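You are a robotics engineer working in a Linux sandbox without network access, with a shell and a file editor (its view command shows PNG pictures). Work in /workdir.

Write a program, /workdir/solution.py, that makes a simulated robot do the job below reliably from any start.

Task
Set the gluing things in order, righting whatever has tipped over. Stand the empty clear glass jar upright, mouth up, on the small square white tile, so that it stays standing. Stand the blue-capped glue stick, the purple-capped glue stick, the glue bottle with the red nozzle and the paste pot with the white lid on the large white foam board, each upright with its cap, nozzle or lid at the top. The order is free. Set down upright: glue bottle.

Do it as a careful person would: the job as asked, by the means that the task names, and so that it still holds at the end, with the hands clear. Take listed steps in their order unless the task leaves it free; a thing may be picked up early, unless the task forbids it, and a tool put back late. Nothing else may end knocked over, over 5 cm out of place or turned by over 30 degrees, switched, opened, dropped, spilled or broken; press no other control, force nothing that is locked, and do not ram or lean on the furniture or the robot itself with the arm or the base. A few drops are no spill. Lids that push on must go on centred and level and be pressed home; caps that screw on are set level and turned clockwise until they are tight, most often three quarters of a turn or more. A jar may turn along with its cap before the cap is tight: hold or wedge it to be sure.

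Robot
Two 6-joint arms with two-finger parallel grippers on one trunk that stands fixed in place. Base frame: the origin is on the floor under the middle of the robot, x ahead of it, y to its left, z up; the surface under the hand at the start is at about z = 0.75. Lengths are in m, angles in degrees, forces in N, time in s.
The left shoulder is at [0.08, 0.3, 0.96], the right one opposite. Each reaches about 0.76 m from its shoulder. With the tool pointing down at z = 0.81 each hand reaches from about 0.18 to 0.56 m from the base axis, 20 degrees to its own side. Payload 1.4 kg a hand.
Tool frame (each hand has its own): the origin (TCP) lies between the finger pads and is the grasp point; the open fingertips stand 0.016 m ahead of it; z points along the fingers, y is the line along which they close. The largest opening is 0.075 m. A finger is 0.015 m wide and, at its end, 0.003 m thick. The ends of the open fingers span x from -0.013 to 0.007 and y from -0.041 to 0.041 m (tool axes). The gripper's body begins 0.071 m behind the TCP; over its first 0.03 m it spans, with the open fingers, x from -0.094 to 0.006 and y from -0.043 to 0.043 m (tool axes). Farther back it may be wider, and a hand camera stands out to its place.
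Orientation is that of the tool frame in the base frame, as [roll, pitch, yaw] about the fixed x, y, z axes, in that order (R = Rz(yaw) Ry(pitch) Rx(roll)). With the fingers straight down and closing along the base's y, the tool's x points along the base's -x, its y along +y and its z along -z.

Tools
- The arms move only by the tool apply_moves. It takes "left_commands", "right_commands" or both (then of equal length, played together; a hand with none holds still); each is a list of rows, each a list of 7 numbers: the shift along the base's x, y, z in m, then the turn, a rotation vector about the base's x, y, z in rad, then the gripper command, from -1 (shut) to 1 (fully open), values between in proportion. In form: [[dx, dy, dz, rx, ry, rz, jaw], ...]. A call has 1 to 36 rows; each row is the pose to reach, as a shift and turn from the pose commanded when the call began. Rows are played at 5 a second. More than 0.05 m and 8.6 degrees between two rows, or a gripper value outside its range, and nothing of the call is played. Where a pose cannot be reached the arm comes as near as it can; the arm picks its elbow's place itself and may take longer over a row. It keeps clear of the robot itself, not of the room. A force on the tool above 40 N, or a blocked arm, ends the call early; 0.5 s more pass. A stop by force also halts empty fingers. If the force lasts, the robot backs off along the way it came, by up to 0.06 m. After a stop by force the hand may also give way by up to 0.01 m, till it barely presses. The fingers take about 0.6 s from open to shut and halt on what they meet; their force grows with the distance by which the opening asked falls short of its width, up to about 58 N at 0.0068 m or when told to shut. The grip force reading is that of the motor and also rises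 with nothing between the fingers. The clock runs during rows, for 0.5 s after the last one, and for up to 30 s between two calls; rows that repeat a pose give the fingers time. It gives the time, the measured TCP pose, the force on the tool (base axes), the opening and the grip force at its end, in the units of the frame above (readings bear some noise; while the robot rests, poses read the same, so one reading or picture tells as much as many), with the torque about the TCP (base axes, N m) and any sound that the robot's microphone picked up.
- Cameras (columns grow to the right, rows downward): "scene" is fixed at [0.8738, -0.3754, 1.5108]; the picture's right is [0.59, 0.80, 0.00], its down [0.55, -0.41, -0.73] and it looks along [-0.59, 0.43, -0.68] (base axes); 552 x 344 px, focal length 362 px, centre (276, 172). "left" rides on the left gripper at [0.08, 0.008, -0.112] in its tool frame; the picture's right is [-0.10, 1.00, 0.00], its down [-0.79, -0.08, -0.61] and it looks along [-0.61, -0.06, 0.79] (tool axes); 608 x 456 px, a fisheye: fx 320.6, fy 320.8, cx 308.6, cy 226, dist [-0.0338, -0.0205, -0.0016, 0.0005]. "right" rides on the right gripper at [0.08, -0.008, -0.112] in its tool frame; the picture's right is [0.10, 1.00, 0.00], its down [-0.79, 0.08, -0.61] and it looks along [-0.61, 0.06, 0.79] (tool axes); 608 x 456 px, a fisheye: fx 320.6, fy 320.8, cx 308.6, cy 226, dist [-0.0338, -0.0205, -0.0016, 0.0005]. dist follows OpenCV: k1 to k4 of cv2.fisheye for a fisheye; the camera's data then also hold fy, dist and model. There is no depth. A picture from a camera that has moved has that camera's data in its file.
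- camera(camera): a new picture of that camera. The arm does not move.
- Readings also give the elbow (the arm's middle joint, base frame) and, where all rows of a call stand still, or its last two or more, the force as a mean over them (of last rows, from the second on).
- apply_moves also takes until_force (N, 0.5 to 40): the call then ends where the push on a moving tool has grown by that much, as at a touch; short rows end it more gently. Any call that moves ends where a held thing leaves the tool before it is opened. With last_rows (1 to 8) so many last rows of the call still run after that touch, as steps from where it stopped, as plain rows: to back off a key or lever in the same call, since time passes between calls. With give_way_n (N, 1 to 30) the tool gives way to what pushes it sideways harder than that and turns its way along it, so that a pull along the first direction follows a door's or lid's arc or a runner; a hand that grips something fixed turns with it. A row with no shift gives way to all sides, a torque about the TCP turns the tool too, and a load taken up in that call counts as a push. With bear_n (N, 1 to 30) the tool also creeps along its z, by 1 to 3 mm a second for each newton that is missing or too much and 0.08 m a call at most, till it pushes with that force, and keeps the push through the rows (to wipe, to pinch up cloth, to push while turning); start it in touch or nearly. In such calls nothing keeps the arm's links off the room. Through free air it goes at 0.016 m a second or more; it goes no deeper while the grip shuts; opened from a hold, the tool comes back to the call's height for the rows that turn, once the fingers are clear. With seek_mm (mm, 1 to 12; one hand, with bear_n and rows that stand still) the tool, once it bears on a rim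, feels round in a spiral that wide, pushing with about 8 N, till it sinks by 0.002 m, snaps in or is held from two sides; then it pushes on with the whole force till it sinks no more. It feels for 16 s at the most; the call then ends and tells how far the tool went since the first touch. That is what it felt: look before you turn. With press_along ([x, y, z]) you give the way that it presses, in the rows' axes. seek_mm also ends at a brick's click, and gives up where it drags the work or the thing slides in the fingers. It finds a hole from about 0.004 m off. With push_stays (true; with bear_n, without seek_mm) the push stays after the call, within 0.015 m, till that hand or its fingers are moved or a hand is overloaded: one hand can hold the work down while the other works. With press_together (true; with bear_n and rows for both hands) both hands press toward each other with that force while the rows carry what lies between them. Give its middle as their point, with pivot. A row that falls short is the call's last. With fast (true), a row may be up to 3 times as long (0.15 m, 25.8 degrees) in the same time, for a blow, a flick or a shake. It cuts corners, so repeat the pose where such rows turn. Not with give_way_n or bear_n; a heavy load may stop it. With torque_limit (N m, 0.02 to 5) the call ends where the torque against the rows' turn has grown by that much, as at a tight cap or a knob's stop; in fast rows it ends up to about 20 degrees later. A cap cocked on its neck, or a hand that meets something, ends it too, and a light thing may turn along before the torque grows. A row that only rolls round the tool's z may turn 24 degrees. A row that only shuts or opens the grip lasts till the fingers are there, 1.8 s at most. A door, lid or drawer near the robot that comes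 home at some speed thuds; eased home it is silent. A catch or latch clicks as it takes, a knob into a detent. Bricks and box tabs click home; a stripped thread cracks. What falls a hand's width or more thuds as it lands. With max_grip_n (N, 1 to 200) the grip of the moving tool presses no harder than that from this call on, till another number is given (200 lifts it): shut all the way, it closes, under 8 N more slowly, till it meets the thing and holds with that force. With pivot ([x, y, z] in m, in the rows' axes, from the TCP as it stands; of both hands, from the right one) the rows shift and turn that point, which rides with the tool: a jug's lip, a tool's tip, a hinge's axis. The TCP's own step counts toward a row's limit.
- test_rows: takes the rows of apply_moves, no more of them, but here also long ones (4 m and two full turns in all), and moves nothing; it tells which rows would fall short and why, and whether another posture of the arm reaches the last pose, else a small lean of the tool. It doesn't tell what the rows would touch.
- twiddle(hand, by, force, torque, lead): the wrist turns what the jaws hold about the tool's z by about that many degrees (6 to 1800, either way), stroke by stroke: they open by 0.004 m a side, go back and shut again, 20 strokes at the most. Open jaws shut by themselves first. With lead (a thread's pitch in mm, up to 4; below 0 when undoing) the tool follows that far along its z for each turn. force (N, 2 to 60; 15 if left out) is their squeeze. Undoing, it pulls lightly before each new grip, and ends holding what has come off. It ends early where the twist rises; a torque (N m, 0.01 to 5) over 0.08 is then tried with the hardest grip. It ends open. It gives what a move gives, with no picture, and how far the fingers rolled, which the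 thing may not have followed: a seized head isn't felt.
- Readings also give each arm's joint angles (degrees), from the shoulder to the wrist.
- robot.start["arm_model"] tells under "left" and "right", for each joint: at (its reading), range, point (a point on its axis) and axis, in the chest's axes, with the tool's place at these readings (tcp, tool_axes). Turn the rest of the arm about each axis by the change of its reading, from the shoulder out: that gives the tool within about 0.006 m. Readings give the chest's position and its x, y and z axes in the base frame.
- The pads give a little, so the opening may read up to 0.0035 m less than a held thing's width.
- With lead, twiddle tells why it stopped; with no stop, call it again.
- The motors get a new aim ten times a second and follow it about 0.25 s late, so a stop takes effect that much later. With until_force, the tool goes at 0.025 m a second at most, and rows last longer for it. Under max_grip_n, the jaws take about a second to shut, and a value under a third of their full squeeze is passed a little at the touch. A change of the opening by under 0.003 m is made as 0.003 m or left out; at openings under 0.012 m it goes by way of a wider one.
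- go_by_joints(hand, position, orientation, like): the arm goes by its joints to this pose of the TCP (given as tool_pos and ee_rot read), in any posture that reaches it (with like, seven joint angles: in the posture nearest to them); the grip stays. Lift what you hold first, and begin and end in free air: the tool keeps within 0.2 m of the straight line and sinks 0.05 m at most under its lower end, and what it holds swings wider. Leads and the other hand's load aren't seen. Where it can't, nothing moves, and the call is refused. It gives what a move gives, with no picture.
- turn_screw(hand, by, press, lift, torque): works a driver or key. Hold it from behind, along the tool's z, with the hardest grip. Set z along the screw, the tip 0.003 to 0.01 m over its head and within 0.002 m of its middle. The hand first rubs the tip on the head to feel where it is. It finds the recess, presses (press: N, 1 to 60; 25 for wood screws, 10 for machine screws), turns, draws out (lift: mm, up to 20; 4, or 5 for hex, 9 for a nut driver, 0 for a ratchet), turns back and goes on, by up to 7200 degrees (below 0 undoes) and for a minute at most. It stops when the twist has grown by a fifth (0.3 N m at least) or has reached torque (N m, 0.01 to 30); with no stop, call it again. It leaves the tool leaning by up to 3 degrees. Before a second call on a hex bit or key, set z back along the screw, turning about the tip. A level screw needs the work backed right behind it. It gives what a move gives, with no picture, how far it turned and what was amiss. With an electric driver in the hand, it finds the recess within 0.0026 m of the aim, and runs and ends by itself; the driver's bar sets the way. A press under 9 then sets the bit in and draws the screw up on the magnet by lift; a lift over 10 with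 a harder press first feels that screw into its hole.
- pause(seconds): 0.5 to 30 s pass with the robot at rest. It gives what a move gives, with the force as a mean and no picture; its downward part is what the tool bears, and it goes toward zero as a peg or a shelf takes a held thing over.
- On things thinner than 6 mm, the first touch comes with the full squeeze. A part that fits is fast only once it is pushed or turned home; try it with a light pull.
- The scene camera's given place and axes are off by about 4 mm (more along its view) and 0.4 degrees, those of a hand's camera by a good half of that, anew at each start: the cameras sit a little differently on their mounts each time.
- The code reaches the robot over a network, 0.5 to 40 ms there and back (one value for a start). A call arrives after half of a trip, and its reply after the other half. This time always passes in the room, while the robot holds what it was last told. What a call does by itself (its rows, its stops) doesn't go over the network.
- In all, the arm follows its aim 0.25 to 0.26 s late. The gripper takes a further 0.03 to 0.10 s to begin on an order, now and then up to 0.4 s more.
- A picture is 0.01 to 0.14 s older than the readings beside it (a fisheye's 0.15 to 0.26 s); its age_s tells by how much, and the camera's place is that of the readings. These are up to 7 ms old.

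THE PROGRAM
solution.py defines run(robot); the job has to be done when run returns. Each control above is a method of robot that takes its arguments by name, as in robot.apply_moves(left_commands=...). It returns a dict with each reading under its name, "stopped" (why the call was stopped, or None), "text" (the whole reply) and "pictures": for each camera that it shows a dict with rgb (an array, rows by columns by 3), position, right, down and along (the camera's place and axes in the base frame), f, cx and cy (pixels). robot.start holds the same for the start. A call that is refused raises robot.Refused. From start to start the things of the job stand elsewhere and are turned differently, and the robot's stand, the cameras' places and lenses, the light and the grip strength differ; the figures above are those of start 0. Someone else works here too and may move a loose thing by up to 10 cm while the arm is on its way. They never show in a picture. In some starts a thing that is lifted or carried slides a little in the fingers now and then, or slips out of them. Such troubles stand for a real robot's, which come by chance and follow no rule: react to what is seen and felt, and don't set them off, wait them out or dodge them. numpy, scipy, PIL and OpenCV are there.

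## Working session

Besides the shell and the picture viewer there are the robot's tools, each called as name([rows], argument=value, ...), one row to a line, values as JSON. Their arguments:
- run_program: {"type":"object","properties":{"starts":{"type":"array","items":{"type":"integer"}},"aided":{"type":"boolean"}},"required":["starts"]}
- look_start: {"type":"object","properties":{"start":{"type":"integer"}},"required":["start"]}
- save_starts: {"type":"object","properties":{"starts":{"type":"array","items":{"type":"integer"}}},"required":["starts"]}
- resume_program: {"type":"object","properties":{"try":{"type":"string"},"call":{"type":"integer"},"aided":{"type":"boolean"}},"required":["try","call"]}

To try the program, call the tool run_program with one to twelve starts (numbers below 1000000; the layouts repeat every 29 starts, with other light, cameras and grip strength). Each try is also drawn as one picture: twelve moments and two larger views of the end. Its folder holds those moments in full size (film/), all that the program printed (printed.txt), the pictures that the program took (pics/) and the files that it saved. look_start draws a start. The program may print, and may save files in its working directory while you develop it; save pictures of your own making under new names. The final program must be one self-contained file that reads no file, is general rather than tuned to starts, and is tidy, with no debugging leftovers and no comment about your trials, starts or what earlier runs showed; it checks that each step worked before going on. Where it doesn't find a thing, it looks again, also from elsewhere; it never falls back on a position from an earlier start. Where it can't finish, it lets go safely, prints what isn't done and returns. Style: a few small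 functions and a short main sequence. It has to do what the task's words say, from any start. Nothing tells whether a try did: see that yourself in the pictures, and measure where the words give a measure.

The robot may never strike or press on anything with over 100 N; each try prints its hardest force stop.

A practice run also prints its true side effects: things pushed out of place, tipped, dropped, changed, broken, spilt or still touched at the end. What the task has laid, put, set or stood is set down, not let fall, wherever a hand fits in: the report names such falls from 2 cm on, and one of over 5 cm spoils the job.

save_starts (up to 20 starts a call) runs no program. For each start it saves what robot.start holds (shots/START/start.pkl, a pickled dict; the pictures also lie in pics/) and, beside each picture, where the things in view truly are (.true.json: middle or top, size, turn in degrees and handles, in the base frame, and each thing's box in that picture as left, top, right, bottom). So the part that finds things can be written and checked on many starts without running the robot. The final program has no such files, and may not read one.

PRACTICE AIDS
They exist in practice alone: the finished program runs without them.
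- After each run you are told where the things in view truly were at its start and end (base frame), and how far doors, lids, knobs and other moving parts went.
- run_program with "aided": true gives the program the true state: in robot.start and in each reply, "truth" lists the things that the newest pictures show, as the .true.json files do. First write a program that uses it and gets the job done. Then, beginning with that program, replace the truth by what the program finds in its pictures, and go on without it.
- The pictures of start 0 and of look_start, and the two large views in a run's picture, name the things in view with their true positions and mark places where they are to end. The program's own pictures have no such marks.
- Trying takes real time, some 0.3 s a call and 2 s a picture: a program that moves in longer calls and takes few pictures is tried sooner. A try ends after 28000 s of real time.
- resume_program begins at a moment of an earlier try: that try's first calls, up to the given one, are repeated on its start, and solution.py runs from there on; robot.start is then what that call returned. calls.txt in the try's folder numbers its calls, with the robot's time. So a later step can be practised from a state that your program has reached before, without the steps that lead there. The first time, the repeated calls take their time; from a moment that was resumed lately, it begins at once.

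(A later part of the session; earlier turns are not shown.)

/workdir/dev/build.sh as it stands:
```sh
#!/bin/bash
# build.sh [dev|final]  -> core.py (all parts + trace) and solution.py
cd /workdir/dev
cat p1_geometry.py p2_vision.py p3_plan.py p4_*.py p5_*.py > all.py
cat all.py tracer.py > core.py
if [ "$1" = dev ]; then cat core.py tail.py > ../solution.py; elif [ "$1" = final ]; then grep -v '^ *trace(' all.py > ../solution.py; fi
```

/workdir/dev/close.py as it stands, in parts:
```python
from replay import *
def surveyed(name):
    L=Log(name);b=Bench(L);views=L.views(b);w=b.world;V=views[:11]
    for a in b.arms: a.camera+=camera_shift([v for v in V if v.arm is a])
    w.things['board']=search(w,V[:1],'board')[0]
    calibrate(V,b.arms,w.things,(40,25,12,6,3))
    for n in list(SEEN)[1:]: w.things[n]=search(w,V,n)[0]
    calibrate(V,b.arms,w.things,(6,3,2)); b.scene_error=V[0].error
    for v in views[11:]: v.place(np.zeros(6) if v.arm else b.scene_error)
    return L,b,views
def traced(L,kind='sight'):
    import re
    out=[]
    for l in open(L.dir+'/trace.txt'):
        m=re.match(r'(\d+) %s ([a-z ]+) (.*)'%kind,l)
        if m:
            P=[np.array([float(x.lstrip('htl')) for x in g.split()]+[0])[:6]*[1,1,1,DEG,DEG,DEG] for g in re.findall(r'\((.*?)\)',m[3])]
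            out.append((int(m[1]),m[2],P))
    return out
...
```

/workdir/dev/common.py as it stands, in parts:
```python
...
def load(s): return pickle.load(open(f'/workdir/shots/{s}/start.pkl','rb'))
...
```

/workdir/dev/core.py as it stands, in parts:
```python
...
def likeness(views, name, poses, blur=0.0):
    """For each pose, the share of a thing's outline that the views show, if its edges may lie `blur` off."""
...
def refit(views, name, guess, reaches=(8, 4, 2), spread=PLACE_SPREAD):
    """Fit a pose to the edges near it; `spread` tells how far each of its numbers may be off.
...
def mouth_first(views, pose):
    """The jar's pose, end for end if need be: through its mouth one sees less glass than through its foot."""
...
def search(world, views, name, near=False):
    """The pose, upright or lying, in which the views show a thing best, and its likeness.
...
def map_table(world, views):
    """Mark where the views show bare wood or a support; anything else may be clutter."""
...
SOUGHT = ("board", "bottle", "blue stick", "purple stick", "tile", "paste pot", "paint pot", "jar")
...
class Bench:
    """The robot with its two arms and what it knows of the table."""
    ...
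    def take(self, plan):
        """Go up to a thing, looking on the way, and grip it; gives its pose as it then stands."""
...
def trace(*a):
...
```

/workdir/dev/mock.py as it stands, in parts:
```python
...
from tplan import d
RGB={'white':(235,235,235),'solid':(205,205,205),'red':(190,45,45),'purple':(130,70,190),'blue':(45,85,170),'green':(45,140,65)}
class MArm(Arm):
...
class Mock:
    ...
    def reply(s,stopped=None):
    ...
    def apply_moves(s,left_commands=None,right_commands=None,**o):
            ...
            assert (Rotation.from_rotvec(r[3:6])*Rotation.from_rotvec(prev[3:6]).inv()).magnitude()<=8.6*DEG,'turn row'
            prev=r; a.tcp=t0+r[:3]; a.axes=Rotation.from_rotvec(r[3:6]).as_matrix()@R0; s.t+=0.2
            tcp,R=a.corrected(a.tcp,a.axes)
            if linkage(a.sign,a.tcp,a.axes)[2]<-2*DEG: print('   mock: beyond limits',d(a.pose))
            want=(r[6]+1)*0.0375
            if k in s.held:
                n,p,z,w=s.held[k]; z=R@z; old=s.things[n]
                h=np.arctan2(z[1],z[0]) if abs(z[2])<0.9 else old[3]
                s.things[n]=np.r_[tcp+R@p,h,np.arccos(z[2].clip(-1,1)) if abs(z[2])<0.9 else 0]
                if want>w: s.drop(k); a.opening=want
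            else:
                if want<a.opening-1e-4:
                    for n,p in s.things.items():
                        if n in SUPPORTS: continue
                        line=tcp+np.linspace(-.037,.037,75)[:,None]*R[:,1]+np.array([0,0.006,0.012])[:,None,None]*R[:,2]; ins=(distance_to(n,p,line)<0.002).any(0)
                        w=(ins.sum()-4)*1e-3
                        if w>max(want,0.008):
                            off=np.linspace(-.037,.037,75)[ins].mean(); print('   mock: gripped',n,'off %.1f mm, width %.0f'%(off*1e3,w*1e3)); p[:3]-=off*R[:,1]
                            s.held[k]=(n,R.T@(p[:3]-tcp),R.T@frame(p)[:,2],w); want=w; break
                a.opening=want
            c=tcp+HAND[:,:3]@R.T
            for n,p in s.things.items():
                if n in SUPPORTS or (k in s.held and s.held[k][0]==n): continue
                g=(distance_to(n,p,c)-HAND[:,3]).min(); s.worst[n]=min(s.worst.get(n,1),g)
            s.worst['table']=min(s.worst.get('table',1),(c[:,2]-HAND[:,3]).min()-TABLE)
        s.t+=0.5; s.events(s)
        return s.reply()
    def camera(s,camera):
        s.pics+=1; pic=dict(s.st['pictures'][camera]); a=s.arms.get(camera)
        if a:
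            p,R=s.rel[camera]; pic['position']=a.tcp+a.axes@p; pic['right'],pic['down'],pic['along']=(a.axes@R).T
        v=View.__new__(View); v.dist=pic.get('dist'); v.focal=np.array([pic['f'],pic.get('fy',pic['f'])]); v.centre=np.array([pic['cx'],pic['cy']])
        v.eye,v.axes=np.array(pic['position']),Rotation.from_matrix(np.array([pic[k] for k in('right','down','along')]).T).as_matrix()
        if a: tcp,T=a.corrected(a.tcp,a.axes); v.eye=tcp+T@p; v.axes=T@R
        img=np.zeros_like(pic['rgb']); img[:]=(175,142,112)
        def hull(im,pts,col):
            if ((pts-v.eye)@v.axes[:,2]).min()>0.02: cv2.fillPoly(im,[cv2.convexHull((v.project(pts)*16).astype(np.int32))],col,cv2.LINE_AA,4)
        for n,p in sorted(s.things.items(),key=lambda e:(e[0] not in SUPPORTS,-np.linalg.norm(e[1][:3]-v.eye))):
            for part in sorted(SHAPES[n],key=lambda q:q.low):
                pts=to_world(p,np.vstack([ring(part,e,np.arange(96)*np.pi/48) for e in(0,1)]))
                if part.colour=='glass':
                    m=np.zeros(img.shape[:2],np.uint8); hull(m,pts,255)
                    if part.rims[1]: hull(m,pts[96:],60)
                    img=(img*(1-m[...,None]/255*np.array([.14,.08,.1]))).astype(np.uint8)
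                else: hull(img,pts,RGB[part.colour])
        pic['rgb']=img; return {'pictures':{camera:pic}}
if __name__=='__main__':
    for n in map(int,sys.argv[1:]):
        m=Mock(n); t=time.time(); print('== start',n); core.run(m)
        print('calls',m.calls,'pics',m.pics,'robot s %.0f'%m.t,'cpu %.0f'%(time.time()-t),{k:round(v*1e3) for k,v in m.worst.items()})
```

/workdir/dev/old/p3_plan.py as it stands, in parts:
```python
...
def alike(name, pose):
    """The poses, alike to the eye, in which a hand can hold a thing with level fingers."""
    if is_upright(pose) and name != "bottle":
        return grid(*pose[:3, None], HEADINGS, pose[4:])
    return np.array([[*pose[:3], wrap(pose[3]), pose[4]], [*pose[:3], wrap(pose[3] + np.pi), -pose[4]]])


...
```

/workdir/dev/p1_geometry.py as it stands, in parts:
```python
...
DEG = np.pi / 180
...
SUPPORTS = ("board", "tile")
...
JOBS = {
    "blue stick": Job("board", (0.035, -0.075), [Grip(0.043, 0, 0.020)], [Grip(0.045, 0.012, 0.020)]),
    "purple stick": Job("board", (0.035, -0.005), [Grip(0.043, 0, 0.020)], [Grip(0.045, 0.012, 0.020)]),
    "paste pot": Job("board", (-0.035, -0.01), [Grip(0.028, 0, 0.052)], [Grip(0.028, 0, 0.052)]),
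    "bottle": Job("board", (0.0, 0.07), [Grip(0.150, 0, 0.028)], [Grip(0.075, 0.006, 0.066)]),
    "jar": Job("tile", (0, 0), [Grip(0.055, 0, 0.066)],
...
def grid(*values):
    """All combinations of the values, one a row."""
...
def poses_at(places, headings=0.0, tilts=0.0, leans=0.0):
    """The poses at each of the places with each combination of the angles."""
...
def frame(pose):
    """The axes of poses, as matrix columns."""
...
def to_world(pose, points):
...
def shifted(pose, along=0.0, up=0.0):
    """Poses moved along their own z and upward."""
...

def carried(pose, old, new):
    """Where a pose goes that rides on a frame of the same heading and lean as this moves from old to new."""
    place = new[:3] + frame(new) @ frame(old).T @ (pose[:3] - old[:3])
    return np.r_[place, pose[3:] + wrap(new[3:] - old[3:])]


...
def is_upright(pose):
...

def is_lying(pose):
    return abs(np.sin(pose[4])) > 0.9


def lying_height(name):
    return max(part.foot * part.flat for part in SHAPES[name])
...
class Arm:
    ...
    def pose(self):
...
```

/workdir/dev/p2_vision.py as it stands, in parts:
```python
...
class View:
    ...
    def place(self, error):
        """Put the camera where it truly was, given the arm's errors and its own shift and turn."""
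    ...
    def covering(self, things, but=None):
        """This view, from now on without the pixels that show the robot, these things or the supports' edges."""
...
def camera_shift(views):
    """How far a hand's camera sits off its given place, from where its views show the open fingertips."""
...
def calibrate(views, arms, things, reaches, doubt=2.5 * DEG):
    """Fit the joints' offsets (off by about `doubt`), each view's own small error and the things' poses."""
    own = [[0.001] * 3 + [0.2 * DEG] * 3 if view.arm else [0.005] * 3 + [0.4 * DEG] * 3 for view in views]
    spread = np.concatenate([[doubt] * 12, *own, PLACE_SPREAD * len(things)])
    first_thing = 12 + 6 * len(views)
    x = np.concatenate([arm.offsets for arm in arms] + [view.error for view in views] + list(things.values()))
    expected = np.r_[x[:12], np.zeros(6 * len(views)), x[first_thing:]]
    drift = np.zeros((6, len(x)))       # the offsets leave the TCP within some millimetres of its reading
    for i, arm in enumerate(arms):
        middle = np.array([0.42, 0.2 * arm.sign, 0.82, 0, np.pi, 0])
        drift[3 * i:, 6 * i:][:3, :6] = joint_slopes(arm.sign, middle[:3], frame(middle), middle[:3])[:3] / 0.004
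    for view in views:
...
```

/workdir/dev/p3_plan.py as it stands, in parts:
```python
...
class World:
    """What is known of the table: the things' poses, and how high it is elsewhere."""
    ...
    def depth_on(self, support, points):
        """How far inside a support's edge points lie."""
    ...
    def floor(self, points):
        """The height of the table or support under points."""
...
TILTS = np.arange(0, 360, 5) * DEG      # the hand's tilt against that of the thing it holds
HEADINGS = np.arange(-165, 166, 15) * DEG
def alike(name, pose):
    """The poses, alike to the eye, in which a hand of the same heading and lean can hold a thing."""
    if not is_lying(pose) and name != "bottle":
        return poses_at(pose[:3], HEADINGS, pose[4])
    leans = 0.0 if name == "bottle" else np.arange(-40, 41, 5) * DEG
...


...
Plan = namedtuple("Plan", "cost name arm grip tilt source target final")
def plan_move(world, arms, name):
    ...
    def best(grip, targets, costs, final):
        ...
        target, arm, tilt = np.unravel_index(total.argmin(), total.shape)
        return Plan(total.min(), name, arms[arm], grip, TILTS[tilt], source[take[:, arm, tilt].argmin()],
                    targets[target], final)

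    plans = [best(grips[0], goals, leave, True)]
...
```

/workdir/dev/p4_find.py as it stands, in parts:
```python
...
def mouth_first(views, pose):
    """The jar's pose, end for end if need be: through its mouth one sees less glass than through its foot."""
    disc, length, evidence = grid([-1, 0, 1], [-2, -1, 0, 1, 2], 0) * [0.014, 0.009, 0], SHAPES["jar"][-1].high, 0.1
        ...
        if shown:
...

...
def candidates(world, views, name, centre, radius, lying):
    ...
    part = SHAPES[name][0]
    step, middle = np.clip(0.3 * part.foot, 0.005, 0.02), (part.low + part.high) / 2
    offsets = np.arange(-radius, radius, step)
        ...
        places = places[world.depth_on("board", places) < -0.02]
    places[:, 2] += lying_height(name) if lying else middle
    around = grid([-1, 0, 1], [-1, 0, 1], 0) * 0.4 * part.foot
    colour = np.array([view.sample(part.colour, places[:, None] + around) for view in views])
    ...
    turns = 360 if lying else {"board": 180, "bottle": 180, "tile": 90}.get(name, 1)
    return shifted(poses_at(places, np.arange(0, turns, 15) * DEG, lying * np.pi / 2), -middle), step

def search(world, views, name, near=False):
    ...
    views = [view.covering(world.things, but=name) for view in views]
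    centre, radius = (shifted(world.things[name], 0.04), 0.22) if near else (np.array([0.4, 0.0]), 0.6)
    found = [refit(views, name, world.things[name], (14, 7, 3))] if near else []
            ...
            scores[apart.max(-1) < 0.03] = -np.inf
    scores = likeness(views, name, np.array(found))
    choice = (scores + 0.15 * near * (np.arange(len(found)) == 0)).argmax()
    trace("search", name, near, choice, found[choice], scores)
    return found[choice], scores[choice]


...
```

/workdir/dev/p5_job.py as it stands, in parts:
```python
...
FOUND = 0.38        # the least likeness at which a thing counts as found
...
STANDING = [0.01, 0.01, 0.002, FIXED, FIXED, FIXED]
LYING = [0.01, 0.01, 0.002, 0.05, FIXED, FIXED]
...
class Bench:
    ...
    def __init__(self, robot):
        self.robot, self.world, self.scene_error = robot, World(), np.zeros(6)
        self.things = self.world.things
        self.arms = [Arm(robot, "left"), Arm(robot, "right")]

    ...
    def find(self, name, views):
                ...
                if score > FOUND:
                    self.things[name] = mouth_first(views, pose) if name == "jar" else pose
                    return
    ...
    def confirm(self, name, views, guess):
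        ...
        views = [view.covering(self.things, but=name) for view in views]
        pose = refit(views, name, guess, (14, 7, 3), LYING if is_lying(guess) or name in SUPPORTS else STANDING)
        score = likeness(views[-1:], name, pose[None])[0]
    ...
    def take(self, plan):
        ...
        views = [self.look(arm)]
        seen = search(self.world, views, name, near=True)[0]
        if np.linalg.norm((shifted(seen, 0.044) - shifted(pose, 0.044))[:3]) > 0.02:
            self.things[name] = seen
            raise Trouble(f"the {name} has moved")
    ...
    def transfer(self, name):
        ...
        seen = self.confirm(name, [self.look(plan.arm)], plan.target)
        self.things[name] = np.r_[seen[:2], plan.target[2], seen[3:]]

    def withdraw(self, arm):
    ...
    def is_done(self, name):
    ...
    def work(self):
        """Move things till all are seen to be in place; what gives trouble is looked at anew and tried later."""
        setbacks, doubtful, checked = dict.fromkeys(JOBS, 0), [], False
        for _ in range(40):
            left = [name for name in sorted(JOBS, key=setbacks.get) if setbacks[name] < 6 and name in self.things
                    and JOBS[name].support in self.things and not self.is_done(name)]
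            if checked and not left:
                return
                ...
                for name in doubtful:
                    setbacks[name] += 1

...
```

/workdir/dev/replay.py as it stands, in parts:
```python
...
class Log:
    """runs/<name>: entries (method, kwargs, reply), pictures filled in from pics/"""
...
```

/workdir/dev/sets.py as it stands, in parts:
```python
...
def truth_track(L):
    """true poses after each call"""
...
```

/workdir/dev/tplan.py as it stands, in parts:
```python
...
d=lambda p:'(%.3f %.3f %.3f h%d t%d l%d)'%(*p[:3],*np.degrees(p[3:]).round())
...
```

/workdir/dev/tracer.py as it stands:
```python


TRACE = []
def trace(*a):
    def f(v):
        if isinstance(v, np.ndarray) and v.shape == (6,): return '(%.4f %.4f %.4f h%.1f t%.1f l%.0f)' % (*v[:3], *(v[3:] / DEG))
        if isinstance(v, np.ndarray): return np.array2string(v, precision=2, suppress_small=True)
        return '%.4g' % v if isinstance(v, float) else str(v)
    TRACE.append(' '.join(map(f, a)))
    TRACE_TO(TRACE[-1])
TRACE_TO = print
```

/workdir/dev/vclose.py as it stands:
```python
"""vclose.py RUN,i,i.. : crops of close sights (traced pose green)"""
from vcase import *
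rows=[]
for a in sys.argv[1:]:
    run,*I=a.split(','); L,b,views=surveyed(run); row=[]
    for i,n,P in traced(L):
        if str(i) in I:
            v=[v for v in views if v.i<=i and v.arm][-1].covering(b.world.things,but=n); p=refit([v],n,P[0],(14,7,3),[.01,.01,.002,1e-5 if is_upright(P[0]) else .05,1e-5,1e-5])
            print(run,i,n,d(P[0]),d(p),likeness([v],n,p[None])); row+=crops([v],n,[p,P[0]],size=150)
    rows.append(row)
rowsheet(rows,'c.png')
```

```bash
cd /workdir/dev && python - <<'EOF'
def sub(path, pairs):
    s=open(path).read()
    for a,b in pairs:
        assert s.count(a)==1,(path,a,s.count(a))
        s=s.replace(a,b)
    open(path,'w').write(s)
sub('mock.py',[("if abs(z[2])<0.9 else 0]","if abs(z[2])<0.9 else 0,0]"),
("        m=Mock(n); t=time.time();","        m=Mock(n,EV); t=time.time();"),
("if __name__=='__main__':\n",'''def topple(name,heading,shift=(0.01,0.01)):
    st={'n':0}
    def ev(m):
        for k,h in list(m.held.items()):
            if h[0]==name and st['n']>=0:
                st['n']+=1
                if st['n']==3:
                    st['n']=-1; m.held.pop(k); m.arms[k].opening=0.0; p=m.things[name]; w=World(); w.things=m.things
                    q=np.r_[p[:2]+shift,0,heading*DEG,np.pi/2,0]; q[2]=w.floor(shifted(q,0.04)[None,:3])[0]+lying_height(name); m.things[name]=q
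                    print('   mock: SLIP',name,d(q)); return 'the held thing left the tool'
    return ev
def mover(name,dx,dy,turn):
    st={'n':0}
    def ev(m):
        p=m.things[name]
        if not st['n'] and not m.held and any(np.linalg.norm(a.tcp-p[:3])<0.16 for a in m.arms.values()):
            st['n']=1; q=shifted(p,0.04)+[dx,dy,0,turn*DEG,0,0]; m.things[name]=shifted(q,-0.04); print('   mock: MOVED',name,d(m.things[name]))
    return ev
if __name__=='__main__':
    EV=eval(os.environ.get('EV','None'))
'''),
("s.t+=0.5; s.events(s)\n        return s.reply()","s.t+=0.5\n        return s.reply(s.events(s))")])
sub('p3_plan.py',[('''        return Plan(total.min(), name, arms[arm], grip, TILTS[tilt], source[take[:, arm, tilt].argmin()],
                    targets[target], final)
''','''        start = (take[:, arm, tilt] + 0.3 * abs(source[:, 3] - targets[target, 3])).argmin()
        return Plan(total.min(), name, arms[arm], grip, TILTS[tilt], source[start], targets[target], final)
''')])
EOF
./build.sh; export OMP_NUM_THREADS=1; F='grep -v -e settle -e lower -e sight -e held -e search'; (EV='topple("blue stick",100)' python mock.py 3 2>&1 | $F | cut -c1-190 > /tmp/m3.txt &) ; time EV='mover("jar",0.05,-0.07,-100)' python mock.py 0 2>&1 | $F | cut -c1-190; sleep 15; cat /tmp/m3.txt
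```

```text
== start 0
mouth 0.8305
plan blue stick right 1.941 (0.5259 -0.2336 0.7930 h-60.0 t155.0 l0) (0.4125 -0.2692 0.7980 h-60.0 t155.0 l0)
   mock: gripped blue stick off -0.5 mm, width 20
grip blue stick 0.02
   mock: released blue stick (0.531 -0.236 0.736 h0 t0 l0) low -14.1 mm
Looking again, since the board is not where it was expected.
TROUBLE the board is not where it was expected
mouth 0.5493
plan purple stick right 1.988 (0.5497 -0.1517 0.7930 h45.0 t155.0 l0) (0.4174 -0.2058 0.7980 h-45.0 t155.0 l0)
   mock: gripped purple stick off 0.5 mm, width 20
grip purple stick 0.02
   mock: released purple stick (0.550 -0.146 0.736 h0 t0 l0) low -14.1 mm
Looking again, since the board is not where it was expected.
TROUBLE the board is not where it was expected
mouth 0.7191
plan paste pot left 4.047 (0.3923 -0.0052 0.7780 h-60.0 t130.0 l0) (0.3472 -0.2133 0.7830 h-90.0 t130.0 l0)
Looking again, since the paste pot has moved.
TROUBLE the paste pot has moved
mouth 0.6005
plan bottle right 1.488 (0.4987 -0.0168 0.9000 h4.5 t145.0 l0) (0.3798 -0.1280 0.9050 h0.0 t145.0 l0)
   mock: gripped bottle off 0.0 mm, width 27
grip bottle 0.027
   mock: released bottle (0.391 -0.125 0.744 h5 t0 l0) low -9.5 mm
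plan jar left 11.64 (0.5464 0.2186 0.7830 h0.4 t155.0 l0) (0.3726 0.3097 0.7830 h75.0 t155.0 l0)
   mock: MOVED jar (0.593 0.194 0.783 h-99 t90 l0)
Looking again, since the jar has moved.
TROUBLE the jar has moved
mouth 0.5757
plan blue stick right 1.946 (0.5273 -0.2312 0.7930 h60.0 t155.0 l0) (0.4137 -0.2672 0.7980 h60.0 t155.0 l0)
   mock: gripped blue stick off 0.5 mm, width 20
grip blue stick 0.02
   mock: released blue stick (0.417 -0.271 0.740 h0 t0 l0) low -14.7 mm
plan purple stick right 2.997 (0.5466 -0.1429 0.7930 h75.0 t145.0 l0) (0.4140 -0.1972 0.7980 h90.0 t145.0 l0)
   mock: gripped purple stick off -0.5 mm, width 20
grip purple stick 0.02
   mock: released purple stick (0.416 -0.199 0.740 h0 t0 l0) low -14.7 mm
plan paste pot left 4.725 (0.3880 0.0053 0.7780 h-30.0 t140.0 l0) (0.3389 -0.2294 0.7830 h-30.0 t140.0 l0)
   mock: gripped paste pot off -0.5 mm, width 52
grip paste pot 0.052
   mock: released paste pot (0.339 -0.232 0.745 h0 t0 l0) low -9.3 mm
plan jar right 7.366 (0.5823 0.1482 0.7830 h79.7 t125.0 l-20) (0.3445 0.1754 0.8060 h-60.0 t215.0 l0)
   mock: gripped jar off -1.5 mm, width 66
grip jar 0.066
   mock: released jar (0.344 0.176 0.746 h137 t0 l0) low -8.6 mm
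The paste pot was not found.
mouth -0.3446
plan jar left 12.65 (0.3449 0.1725 0.7940 h-120.0 t220.0 l0) (0.3771 0.0529 0.7830 h-45.0 t130.0 l0)
   mock: gripped jar off -0.5 mm, width 66
grip jar 0.066
   mock: released jar (0.403 0.033 0.770 h135 t90 l0) low -13.6 mm
plan jar right 4.695 (0.3791 0.0501 0.7830 h-45.3 t215.0 l5) (0.3440 0.1704 0.8060 h75.0 t125.0 l0)
   mock: gripped jar off -0.5 mm, width 66
grip jar 0.066
   mock: released jar (0.345 0.176 0.818 h-137 t0 l0) low 62.6 mm
The paste pot was not found.
mouth -0.5082
plan jar left 12.68 (0.3459 0.1721 0.7940 h-120.0 t220.0 l0) (0.3771 0.0529 0.7830 h-45.0 t130.0 l0)
   mock: gripped jar off -1.5 mm, width 66
grip jar 0.066
   mock: released jar (0.403 0.034 0.770 h135 t90 l0) low -13.8 mm
plan jar right 4.704 (0.3794 0.0511 0.7830 h-45.0 t215.0 l5) (0.3442 0.1714 0.8060 h75.0 t125.0 l0)
   mock: gripped jar off -0.5 mm, width 66
grip jar 0.066
   mock: released jar (0.345 0.176 0.817 h-138 t0 l0) low 62.1 mm
The paste pot was not found.
mouth -0.4096
plan jar left 12.64 (0.3459 0.1712 0.7940 h-120.0 t220.0 l0) (0.3771 0.0529 0.7830 h-45.0 t130.0 l0)
   mock: gripped jar off -1.5 mm, width 66
grip jar 0.066
   mock: released jar (0.403 0.034 0.770 h135 t90 l0) low -13.8 mm
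plan jar right 4.69 (0.3793 0.0513 0.7830 h-45.1 t215.0 l5) (0.3440 0.1711 0.8060 h75.0 t125.0 l0)
   mock: gripped jar off -0.5 mm, width 66
grip jar 0.066
   mock: released jar (0.345 0.178 0.830 h-136 t0 l0) low 75.3 mm
The paste pot was not found.
mouth -0.409
plan jar left 12.66 (0.3462 0.1739 0.7940 h-120.0 t220.0 l0) (0.3771 0.0529 0.7830 h-45.0 t130.0 l0)
   mock: gripped jar off -0.5 mm, width 66
grip jar 0.066
   mock: released jar (0.403 0.033 0.770 h135 t90 l0) low -13.9 mm
plan jar right 4.7 (0.3787 0.0505 0.7830 h-45.1 t215.0 l5) (0.3443 0.1709 0.8060 h75.0 t125.0 l0)
   mock: gripped jar off -0.5 mm, width 66
grip jar 0.066
   mock: released jar (0.345 0.178 0.830 h-140 t0 l0) low 74.9 mm
The paste pot was not found.
mouth -0.2794
plan jar left 12.65 (0.3460 0.1735 0.7940 h-120.0 t220.0 l0) (0.3771 0.0529 0.7830 h-45.0 t130.0 l0)
   mock: gripped jar off -1.5 mm, width 66
grip jar 0.066
   mock: released jar (0.404 0.034 0.770 h135 t90 l0) low -13.6 mm
plan jar right 4.687 (0.3793 0.0511 0.7830 h-45.0 t215.0 l5) (0.3440 0.1710 0.8060 h75.0 t125.0 l0)
   mock: gripped jar off -0.5 mm, width 66
grip jar 0.066
   mock: released jar (0.345 0.178 0.830 h-146 t0 l0) low 75.0 mm
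The paste pot was not found.
mouth -0.2836
plan jar left 12.66 (0.3462 0.1740 0.7940 h-120.0 t220.0 l0) (0.3771 0.0529 0.7830 h-45.0 t130.0 l0)
   mock: gripped jar off -1.5 mm, width 66
grip jar 0.066
   mock: released jar (0.404 0.034 0.769 h136 t90 l0) low -14.2 mm
plan jar right 4.699 (0.3794 0.0511 0.7830 h-45.0 t215.0 l5) (0.3443 0.1712 0.8060 h75.0 t125.0 l0)
   mock: gripped jar off -0.5 mm, width 66
grip jar 0.066
   mock: released jar (0.345 0.179 0.830 h-146 t0 l0) low 74.6 mm
The paste pot was not found.
mouth -0.4315
plan jar left 12.66 (0.3465 0.1740 0.7940 h-120.0 t220.0 l0) (0.3771 0.0529 0.7830 h-45.0 t130.0 l0)
   mock: gripped jar off -1.5 mm, width 66
grip jar 0.066
   mock: released jar (0.404 0.033 0.769 h136 t90 l0) low -14.5 mm
plan jar right 4.7 (0.3795 0.0507 0.7830 h-45.0 t215.0 l5) (0.3442 0.1709 0.8060 h75.0 t125.0 l0)
   mock: gripped jar off -0.5 mm, width 66
grip jar 0.066
   mock: released jar (0.345 0.178 0.830 h-141 t0 l0) low 74.7 mm
The paste pot was not found.
mouth -0.3632
plan jar left 12.66 (0.3464 0.1734 0.7940 h-120.0 t220.0 l0) (0.3771 0.0529 0.7830 h-45.0 t130.0 l0)
   mock: gripped jar off -1.5 mm, width 66
grip jar 0.066
   mock: released jar (0.404 0.033 0.769 h135 t90 l0) low -14.4 mm
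plan jar right 4.698 (0.3795 0.0512 0.7830 h-44.9 t215.0 l5) (0.3442 0.1714 0.8060 h75.0 t125.0 l0)
   mock: gripped jar off -0.5 mm, width 66
grip jar 0.066
   mock: released jar (0.345 0.179 0.830 h-137 t0 l0) low 74.6 mm
The paste pot was not found.
mouth -0.2083
plan jar left 12.65 (0.3460 0.1741 0.7940 h-120.0 t220.0 l0) (0.3771 0.0529 0.7830 h-45.0 t130.0 l0)
   mock: gripped jar off -1.5 mm, width 66
grip jar 0.066
   mock: released jar (0.404 0.033 0.769 h135 t90 l0) low -14.5 mm
plan jar right 4.696 (0.3796 0.0510 0.7830 h-44.9 t215.0 l5) (0.3442 0.1709 0.8060 h75.0 t125.0 l0)
   mock: gripped jar off -0.5 mm, width 66
grip jar 0.066
   mock: released jar (0.345 0.178 0.829 h-146 t0 l0) low 74.2 mm
Not done: paste pot
calls 1232 pics 368 robot s 3163 cpu 329 {'jar': -4, 'bottle': 12, 'paste pot': 8, 'paint pot': 20, 'blue stick': 2, 'purple stick': 3, 'table': 7}
== start 3
mouth 0.1936
plan blue stick right 1.941 (0.5273 -0.2678 0.7930 h60.0 t155.0 l0) (0.4146 -0.3051 0.7980 h60.0 t155.0 l0)
   mock: gripped blue stick off 1.5 mm, width 20
grip blue stick 0.02
   mock: SLIP blue stick (0.427 -0.305 0.765 h100 t90 l0)
mouth 0.3179
plan purple stick right 2.793 (0.5482 -0.1796 0.7930 h-15.0 t155.0 l0) (0.3805 -0.1924 0.7980 h-45.0 t155.0 l0)
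   mock: gripped purple stick off 0.5 mm, width 20
grip purple stick 0.02
   mock: released purple stick (0.381 -0.200 0.745 h0 t0 l0) low -9.8 mm
plan paste pot right 4.274 (0.3892 -0.0326 0.7780 h0.0 t145.0 l0) (0.3458 -0.2401 0.7830 h75.0 t145.0 l0)
   mock: gripped paste pot off -0.5 mm, width 52
grip paste pot 0.052
   mock: released paste pot (0.344 -0.250 0.745 h0 t0 l0) low -8.8 mm
Looking again, since the paste pot is not where it was expected.
TROUBLE the paste pot is not where it was expected
The paste pot was not found.
mouth 0.9118
plan bottle right 2.021 (0.4670 -0.0641 0.9000 h7.1 t150.0 l0) (0.4185 -0.1560 0.9050 h30.0 t150.0 l0)
   mock: gripped bottle off 0.0 mm, width 27
grip bottle 0.027
   mock: released bottle (0.473 -0.069 0.736 h9 t0 l0) low -12.0 mm
Looking again, since the board is not where it was expected.
TROUBLE the board is not where it was expected
The paste pot was not found.
mouth 0.0553
plan jar left 11.7 (0.5362 0.1857 0.7830 h1.6 t155.0 l0) (0.3726 0.3097 0.7830 h75.0 t155.0 l0)
   mock: gripped jar off -0.5 mm, width 66
grip jar 0.066
   mock: released jar (0.367 0.266 0.774 h75 t91 l0) low -10.0 mm
plan jar left 4.526 (0.3737 0.3090 0.7830 h74.9 t215.0 l0) (0.4418 0.0908 0.8060 h-45.0 t125.0 l0)
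   mock: gripped jar off 0.5 mm, width 66
grip jar 0.066
   mock: released jar (0.447 0.091 0.747 h-25 t0 l0) low -7.6 mm
plan blue stick right 16.77 (0.4160 -0.2528 0.7770 h-83.7 t180.0 l0) (0.4565 -0.3935 0.7720 h45.0 t180.0 l0)
   mock: gripped blue stick off -0.5 mm, width 20
grip blue stick 0.02
   mock: released blue stick (0.488 -0.373 0.753 h-136 t91 l0) low -8.8 mm
plan blue stick right 5.956 (0.4493 -0.4019 0.7677 h45.0 t130.0 l0) (0.4138 -0.3132 0.8092 h-105.0 t220.0 l0)
   mock: gripped blue stick off 0.5 mm, width 20
grip blue stick 0.02
   mock: released blue stick (0.415 -0.314 0.746 h115 t0 l0) low -8.9 mm
plan bottle right 2.021 (0.4673 -0.0635 0.9000 h7.4 t150.0 l0) (0.4188 -0.1556 0.9050 h30.0 t150.0 l0)
   mock: gripped bottle off 0.0 mm, width 27
grip bottle 0.027
   mock: released bottle (0.473 -0.069 0.736 h9 t0 l0) low -12.0 mm
Looking again, since the board is not where it was expected.
TROUBLE the board is not where it was expected
The paste pot was not found.
mouth -0.9911
plan jar left 13.13 (0.4387 0.0951 0.7940 h-135.0 t220.0 l0) (0.3074 0.1103 0.7830 h-105.0 t130.0 l0)
Looking again, since the jar is not where it was expected.
TROUBLE the jar is not where it was expected
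The paste pot was not found.
mouth 1.428
plan jar left 13.27 (0.4387 0.0874 0.7940 h-135.0 t220.0 l0) (0.3074 0.1103 0.7830 h-105.0 t130.0 l0)
Looking again, since the jar is not where it was expected.
TROUBLE the jar is not where it was expected
The paste pot was not found.
mouth -1.008
plan bottle right 2.019 (0.4662 -0.0646 0.9000 h8.0 t150.0 l0) (0.4178 -0.1567 0.9050 h30.0 t150.0 l0)
   mock: gripped bottle off 0.5 mm, width 28
grip bottle 0.028
   mock: released bottle (0.474 -0.069 0.736 h9 t0 l0) low -12.0 mm
Looking again, since the board is not where it was expected.
TROUBLE the board is not where it was expected
The paste pot was not found.
mouth 1.174
plan jar left 13.07 (0.4379 0.0946 0.7940 h-135.0 t220.0 l0) (0.3074 0.1103 0.7830 h-105.0 t130.0 l0)
Looking again, since the jar is not where it was expected.
TROUBLE the jar is not where it was expected
The paste pot was not found.
mouth 1.258
plan bottle right 2.02 (0.4668 -0.0652 0.9000 h7.5 t150.0 l0) (0.4180 -0.1570 0.9050 h30.0 t150.0 l0)
   mock: gripped bottle off 0.5 mm, width 28
grip bottle 0.028
   mock: released bottle (0.474 -0.069 0.736 h9 t0 l0) low -12.0 mm
Looking again, since the board is not where it was expected.
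TROUBLE the board is not where it was expected
The paste pot was not found.
mouth 1.262
plan jar left 13.08 (0.4367 0.0950 0.7940 h-135.0 t220.0 l0) (0.3074 0.1103 0.7830 h-105.0 t130.0 l0)
Looking again, since the jar is not where it was expected.
TROUBLE the jar is not where it was expected
The paste pot was not found.
mouth -1.011
plan bottle right 2.02 (0.4669 -0.0652 0.9000 h7.5 t150.0 l0) (0.4179 -0.1564 0.9050 h30.0 t150.0 l0)
   mock: gripped bottle off 0.5 mm, width 28
grip bottle 0.028
   mock: released bottle (0.474 -0.070 0.736 h9 t0 l0) low -12.0 mm
Looking again, since the board is not where it was expected.
TROUBLE the board is not where it was expected
The paste pot was not found.
mouth 1.234
plan jar left 13.09 (0.4375 0.0945 0.7940 h-135.0 t220.0 l0) (0.3074 0.1103 0.7830 h-105.0 t130.0 l0)
Looking again, since the jar is not where it was expected.
TROUBLE the jar is not where it was expected
The paste pot was not found.
mouth 1.381
plan bottle right 2.02 (0.4672 -0.0656 0.9000 h7.5 t150.0 l0) (0.4180 -0.1567 0.9050 h30.0 t150.0 l0)
   mock: gripped bottle off 0.5 mm, width 28
grip bottle 0.028
   mock: released bottle (0.474 -0.070 0.736 h9 t0 l0) low -12.0 mm
Looking again, since the board is not where it was expected.
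TROUBLE the board is not where it was expected
The paste pot was not found.
mouth 1.265
plan jar left 13.1 (0.4382 0.0946 0.7940 h-135.0 t220.0 l0) (0.3074 0.1103 0.7830 h-105.0 t130.0 l0)
Looking again, since the jar is not where it was expected.
TROUBLE the jar is not where it was expected
The paste pot was not found.
mouth -1.01
The paste pot was not found.
mouth 1.107
Not done: paste pot, bottle, jar
calls 1088 pics 375 robot s 2892 cpu 342 {'jar': 0, 'bottle': 16, 'paste pot': 3, 'paint pot': 18, 'blue stick': 17, 'purple stick': 9, 'table': -2}
real	5m30.001s
user	5m9.637s
sys	0m14.927s
```

```bash
cd /workdir/dev; cat > tsupp.py <<'EOF'
from sets import *
for run in ['009_start2','010_start0','010_start5']:
    L,b,views=surveyed(run); T=truth_track(L); W=b.things
    for i,n,P in traced(L):
        v=[v for v in views if v.i<=i and v.arm][-1]
        if L.log[v.i-1][2][v.arm.side+'_opening']>0.07: continue
        s=JOBS[n].support
        if b.world.depth_on(s,P[0])<0: continue
        th=dict(T[v.i]); th.update({k:W[k] for k in SUPPORTS}); th[n]=P[1]; v.covering(th,but=s); out=[]
        for sp in ([.01,.01,.002,.05,1e-5,1e-5],[.01,.01,.004,.05,.03,.03]):
            p=refit([v],s,W[s],(14,7,3),sp); out.append('%s %.2f'%(((p-W[s])*[1e3,1e3,1e3,57,57,57]).round(1),likeness([v],s,p[None])[0]))
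        print(run,i,n,*out,'blur %.2f'%likeness([v],s,W[s][None],0.012)[0], 'true',((T[0][s]-W[s])[:2]*1e3).round())
EOF
python tsupp.py 2>&1 | grep -v search
```

```text
Traceback (most recent call last):
  File "/workdir/dev/tsupp.py", line 3, in <module>
    L,b,views=surveyed(run); T=truth_track(L); W=b.things
              ~~~~~~~~^^^^^
  File "/workdir/dev/close.py", line 7, in surveyed
NameError: name 'SEEN' is not defined
```

```bash
cd /workdir/dev && python - <<'EOF'
s=open('close.py').read()
a=s.index('def surveyed'); b=s.index('def traced')
s=s[:a]+'''core.TRACE_TO=lambda s:None
def surveyed(name):
    L=Log(name);b=Bench(L);views=L.views(b);w=b.world;V=views[:11];f='/tmp/surv_%s.pkl'%name
    if not os.path.exists(f):
        for a in b.arms: a.camera+=camera_shift([v for v in V if v.arm is a])
        w.things['board']=search(w,V[:1],'board')[0]
        calibrate(V,b.arms,w.things,(40,25,12,6,3))
        for names in SOUGHT[1:5],SOUGHT[5:]:
            for n in names: w.things[n]=search(w,V,n)[0]
            calibrate(V,b.arms,w.things,(6,3,2))
        w.things['jar']=mouth_first(V,w.things['jar'])
        pickle.dump(([(a.offsets,a.camera) for a in b.arms],[v.error for v in V],w.things),open(f,'wb'))
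    A,E,th=pickle.load(open(f,'rb')); w.things.update(th); b.scene_error=E[0]
    for a,(o,c) in zip(b.arms,A): a.offsets,a.camera=o,c
    for k,v in enumerate(views): v.place(E[k] if k<11 else np.zeros(6) if v.arm else E[0])
    map_table(w,V)
    return L,b,views
'''+s[b:]
open('close.py','w').write(s)
EOF
python tsupp.py
```

```text
009_start2 65 blue stick [ 2.2 -0.9  0.2 -0.2 -0.  -0. ] 0.96 [ 1.6 -0.8  0.5 -0.2  0.1 -0.1] 0.96 blur 0.76 true [ 6. -4.]
009_start2 114 purple stick [ 1.5 -1.6  0.2 -0.3 -0.  -0. ] 0.95 [ 1.4 -2.5  0.  -0.2 -0.1 -0.3] 0.95 blur 0.66 true [ 6. -4.]
009_start2 163 paste pot [ 1.9  0.5  0.4 -0.4 -0.  -0. ] 0.85 [ 1.8 -0.   0.4 -0.2 -0.2 -0.3] 0.85 blur 0.79 true [ 6. -4.]
009_start2 215 bottle [ 4.3 -8.2  1.3 -0.  -0.   0. ] 0.83 [ 4.3 -5.3  2.3 -0.  -0.2  0.4] 0.90 blur 0.59 true [ 6. -4.]
009_start2 307 jar [ 8.1 -2.7 -1.8  0.6  0.  -0. ] 0.95 [ 8.3 -2.9 -1.9  0.4  0.7 -0.1] 0.95 blur 0.59 true [10. -5.]
010_start0 75 blue stick [ 1.4 -1.1 -0.2 -0.   0.   0. ] 0.88 [ 1.4 -0.9 -0.5 -0.1  0.   0.1] 0.88 blur 0.57 true [-1. -5.]
010_start0 112 purple stick [ 1.6  0.4 -0.2  0.1  0.  -0. ] 0.76 [ 1.5 -0.7  0.   0.   0.2 -0.4] 0.76 blur 0.44 true [-1. -5.]
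010_start0 153 paste pot [ 0.1 -4.7  4.2  0.2 -0.   0. ] 0.97 [ 0.2 -3.9  3.6 -0.  -0.5  0.4] 0.90 blur 0.69 true [-1. -5.]
010_start0 194 bottle [ 2.9  1.5  0.6  0.   0.  -0. ] 0.89 [ 2.6  1.3  0.9  0.   0.2 -0.2] 0.89 blur 0.34 true [-1. -5.]
010_start0 289 jar [ 2.4  6.6  2.3 -0.1 -0.   0. ] 0.95 [ 1.7  3.9  4.   0.2 -0.2  0.8] 0.96 blur 0.57 true [ 3. -5.]
010_start5 72 blue stick [-1.7  0.6 -0.6  0.1 -0.   0. ] 0.85 [-0.8  0.8  0.3 -0.3 -1.1  0.8] 0.86 blur 0.63 true [ 7. -0.]
010_start5 110 purple stick [ 0.1  2.3 -0.1  0.1 -0.   0. ] 0.82 [ 0.2  2.3 -0.2  0.1 -0.1  0. ] 0.82 blur 0.26 true [ 7. -0.]
010_start5 149 paste pot [ 1.1 -9.   4.   0.7 -0.   0. ] 0.86 [ 2.8 -8.4  3.4  0.1 -0.   0.7] 0.88 blur 0.51 true [ 7. -0.]
010_start5 182 bottle [ 3.9 -7.1  1.7  0.7  0.   0. ] 0.86 [ 4.9 -5.9  2.7  0.2 -0.1  0.6] 0.86 blur 0.54 true [ 7. -0.]
```

```bash
cd /workdir/dev && cat > edit.py <<'EOF'
def sub(path, pairs):
    s=open(path).read()
    for a,b in pairs:
        assert s.count(a)==1,(path,a,s.count(a))
        s=s.replace(a,b)
    open(path,'w').write(s)
EOF
python - <<'EOF'
from edit import sub
sub('p1_geometry.py',[('''def is_lying(pose):
    return abs(np.sin(pose[4])) > 0.9


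''',''),])
sub('p3_plan.py',[('''    if not is_lying(pose) and name != "bottle":
        return poses_at(pose[:3], HEADINGS, pose[4])''','''    if is_upright(pose) and name != "bottle":
        return poses_at(pose[:3], HEADINGS)''')])
sub('p4_find.py',[('''    scores = likeness(views, name, np.array(found))
    choice = (scores + 0.15 * near * (np.arange(len(found)) == 0)).argmax()
    trace("search", name, near, choice, found[choice], scores)
    return found[choice], scores[choice]
''','''    scores = likeness(views, name, np.array(found))
    scores[0] += 0.15 * near
    trace("search", name, near, scores.argmax(), found[scores.argmax()], scores)
    return found[scores.argmax()], scores.max()
'''),
('"""The jar\'s pose, end for end','"""The lying jar\'s pose, end for end'),
])
sub('p5_job.py',[
('''self.things[name] = mouth_first(views, pose) if name == "jar" else pose''','''self.things[name] = mouth_first(views, pose) if name == "jar" and not is_upright(pose) else pose'''),
('LYING if is_lying(guess) or name in SUPPORTS else STANDING','STANDING if is_upright(guess) and name in JOBS else LYING'),
('''        seen = search(self.world, views, name, near=True)[0]
        if np.linalg.norm((shifted(seen, 0.044) - shifted(pose, 0.044))[:3]) > 0.02:
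''','''        seen, score = search(self.world, views, name, near=True)
        if score > FOUND + 0.2 * self.setbacks[name] and np.linalg.norm(middle(seen) - middle(pose)) > 0.02:
'''),
('''        self.things = self.world.things
''','''        self.things, self.setbacks = self.world.things, dict.fromkeys(JOBS, 0)
'''),
('''        setbacks, doubtful, checked = dict.fromkeys(JOBS, 0), [], False
        for _ in range(40):
            left = [name for name in sorted(JOBS, key=setbacks.get) if setbacks[name] < 6 and name in self.things
                    and JOBS[name].support in self.things and not self.is_done(name)]
''','''        doubtful, checked = [], False
        for _ in range(36):
            left = [name for name in sorted(JOBS, key=self.setbacks.get) if self.setbacks[name] < 6
                    and name in self.things and JOBS[name].support in self.things and not self.is_done(name)]
'''),
('                    setbacks[name] += 1','                    self.setbacks[name] += name in JOBS'),
])
sub('p5_job.py',[('self.setbacks[name] += name in JOBS','self.setbacks[name] += 1')])
sub('p4_find.py',[('(shifted(world.things[name], 0.04), 0.22)','(middle(world.things[name]), 0.22)')])
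sub('p1_geometry.py',[('''def carried(''','''def middle(pose):
    """About the middle of a thing."""
    return shifted(pose, 0.044)[:3]


def carried(''')])
s=open('p4_find.py').read()
s=s.replace("step, middle = np.clip","step, halfway = np.clip").replace("if lying else middle\n","if lying else halfway\n").replace("np.pi / 2), -middle), step","np.pi / 2), -halfway), step"); open('p4_find.py','w').write(s)
s=open('p2_vision.py').read()
s=s.replace("middle = np.array([0.42","usual = np.array([0.42").replace("middle[:3], frame(middle), middle[:3]","usual[:3], frame(usual), usual[:3]"); open('p2_vision.py','w').write(s)
sub('mock.py',[("                else: hull(img,pts,RGB[part.colour])","""                elif n=='board':
                    for c in grid(np.linspace(-.068,.068,5),np.linspace(-.096,.096,5),.005): hull(img,to_world(p,c+grid([-.0172,.0172],[-.0242,.0242],0)),(235,235,235))
                else: hull(img,pts,RGB[part.colour])"""),("'solid':(205,205,205)","'solid':(170,170,170)")])
EOF
./build.sh; grep -n "middle" all.py | head -20; export OMP_NUM_THREADS=1; F='grep -v -e settle -e lower -e sight -e held -e search -e grip -e TROUBLE'; (EV='topple("blue stick",100)' timeout 280 python mock.py 3 2>&1 | $F | cut -c1-150 | head -30 > /tmp/m3.txt &) ; time EV='mover("jar",0.05,-0.07,-100)' timeout 280 python mock.py 0 2>&1 | $F | cut -c1-150 | head -30; sleep 25; cat /tmp/m3.txt
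```

```text
4:then by heading about z. A thing's origin is the middle of its foot, so tilt 0 is upright.
106:def middle(pose):
107:    """About the middle of a thing."""
852:    centre, radius = (middle(world.things[name]), 0.22) if near else (np.array([0.4, 0.0]), 0.6)
995:        if score > FOUND + 0.2 * self.setbacks[name] and np.linalg.norm(middle(seen) - middle(pose)) > 0.02:
== start 0
mouth 0.8305
plan blue stick right 1.941 (0.5256 -0.2333 0.7930 h-60.0 t155.0 l0) (0.4125 -0.2688 0.7980 h-60.0 t155.0 l0)
   mock: released blue stick (0.417 -0.271 0.743 h0 t0 l0) low -12.0 mm
plan purple stick right 2.019 (0.5457 -0.1447 0.7930 h75.0 t155.0 l0) (0.4126 -0.1988 0.7980 h75.0 t155.0 l0)
   mock: released purple stick (0.416 -0.200 0.743 h0 t0 l0) low -12.0 mm
plan paste pot left 4.234 (0.3879 0.0043 0.7780 h-30.0 t140.0 l0) (0.3426 -0.2037 0.7830 h-30.0 t140.0 l0)
   mock: released paste pot (0.344 -0.205 0.746 h0 t0 l0) low -8.3 mm
plan bottle right 1.5 (0.4967 -0.0133 0.9000 h3.4 t145.0 l0) (0.3776 -0.1237 0.9050 h60.0 t145.0 l0)
   mock: released bottle (0.379 -0.125 0.745 h5 t0 l0) low -8.3 mm
plan jar left 11.66 (0.5440 0.2238 0.7830 h0.9 t155.0 l0) (0.4926 0.0203 0.7830 h-75.0 t155.0 l0)
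   mock: MOVED jar (0.593 0.194 0.783 h-99 t90 l0)
Looking again, since the jar has moved.
mouth 1.041
plan jar right 7.342 (0.5824 0.1450 0.7830 h81.2 t125.0 l-20) (0.3442 0.1743 0.8060 h-60.0 t215.0 l0)
   mock: released jar (0.344 0.176 0.746 h127 t0 l0) low -8.9 mm
All things stand in their places.
calls 198 pics 53 robot s 485 cpu 55 {'jar': 1, 'bottle': 17, 'paste pot': 8, 'paint pot': 21, 'blue stick': 5, 'purple stick': 4, 'table': 8}
== start 3
mouth 0.2104
plan blue stick right 1.941 (0.5273 -0.2679 0.7930 h60.0 t155.0 l0) (0.4148 -0.3050 0.7980 h60.0 t155.0 l0)
   mock: SLIP blue stick (0.427 -0.305 0.765 h100 t90 l0)
mouth 0.3778
plan purple stick right 2.793 (0.5485 -0.1797 0.7930 h-15.0 t155.0 l0) (0.3809 -0.1929 0.7980 h-45.0 t155.0 l0)
   mock: released purple stick (0.381 -0.200 0.745 h0 t0 l0) low -9.7 mm
plan paste pot right 4.23 (0.3892 -0.0335 0.7780 h0.0 t145.0 l0) (0.3463 -0.2407 0.7830 h75.0 t145.0 l0)
   mock: released paste pot (0.344 -0.251 0.745 h0 t0 l0) low -8.8 mm
plan bottle right 2.018 (0.4712 -0.0631 0.9000 h9.2 t150.0 l0) (0.4206 -0.1550 0.9050 h15.0 t150.0 l0)
   mock: released bottle (0.419 -0.162 0.747 h9 t0 l0) low -6.4 mm
plan jar left 11.64 (0.5412 0.1871 0.7830 h0.2 t160.0 l0) (0.3171 0.0829 0.7830 h-45.0 t160.0 l0)
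   mock: released jar (0.295 0.114 0.776 h-45 t90 l0) low -7.2 mm
plan jar right 4.138 (0.3160 0.0844 0.7830 h-45.1 t215.0 l0) (0.4470 0.0958 0.8060 h60.0 t125.0 l0)
   mock: released jar (0.447 0.087 0.748 h32 t0 l0) low -6.6 mm
plan jar left 1.574 (0.4423 0.1095 0.8110 h-60.0 t160.0 l0) (0.4470 0.0958 0.8110 h-45.0 t160.0 l0)
Looking again, since the jar has moved.
plan blue stick right 18.76 (0.4104 -0.2594 0.7766 h-78.9 t195.0 l0) (0.3687 -0.4213 0.7716 h45.0 t195.0 l0)
   mock: released blue stick (0.400 -0.396 0.750 h-135 t91 l0) low -11.9 mm
plan blue stick right 6.146 (0.3608 -0.4310 0.7677 h45.0 t130.0 l0) (0.4040 -0.3168 0.8092 h-105.0 t220.0 l0)
   mock: released blue stick (0.414 -0.313 0.745 h125 t0 l0) low -10.1 mm
All things stand in their places.
calls 289 pics 77 robot s 717 cpu 79 {'jar': 0, 'bottle': 17, 'paste pot': 8, 'paint pot': 34, 'blue stick': 17, 'purple stick': 8, 'table': -3}
real	0m55.457s
user	0m52.928s
sys	0m1.602s
```

```bash
cd /workdir/dev && python - <<'EOF'
from edit import sub
sub('p5_job.py',[('''        self.things[name] = np.r_[seen[:2], plan.target[2], seen[3:]]
''','''        if not plan.final:
            self.things[name] = np.r_[seen[:2], plan.target[2], seen[3:]]
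''')])
EOF
./build.sh dev
```

```text
(no output)
```

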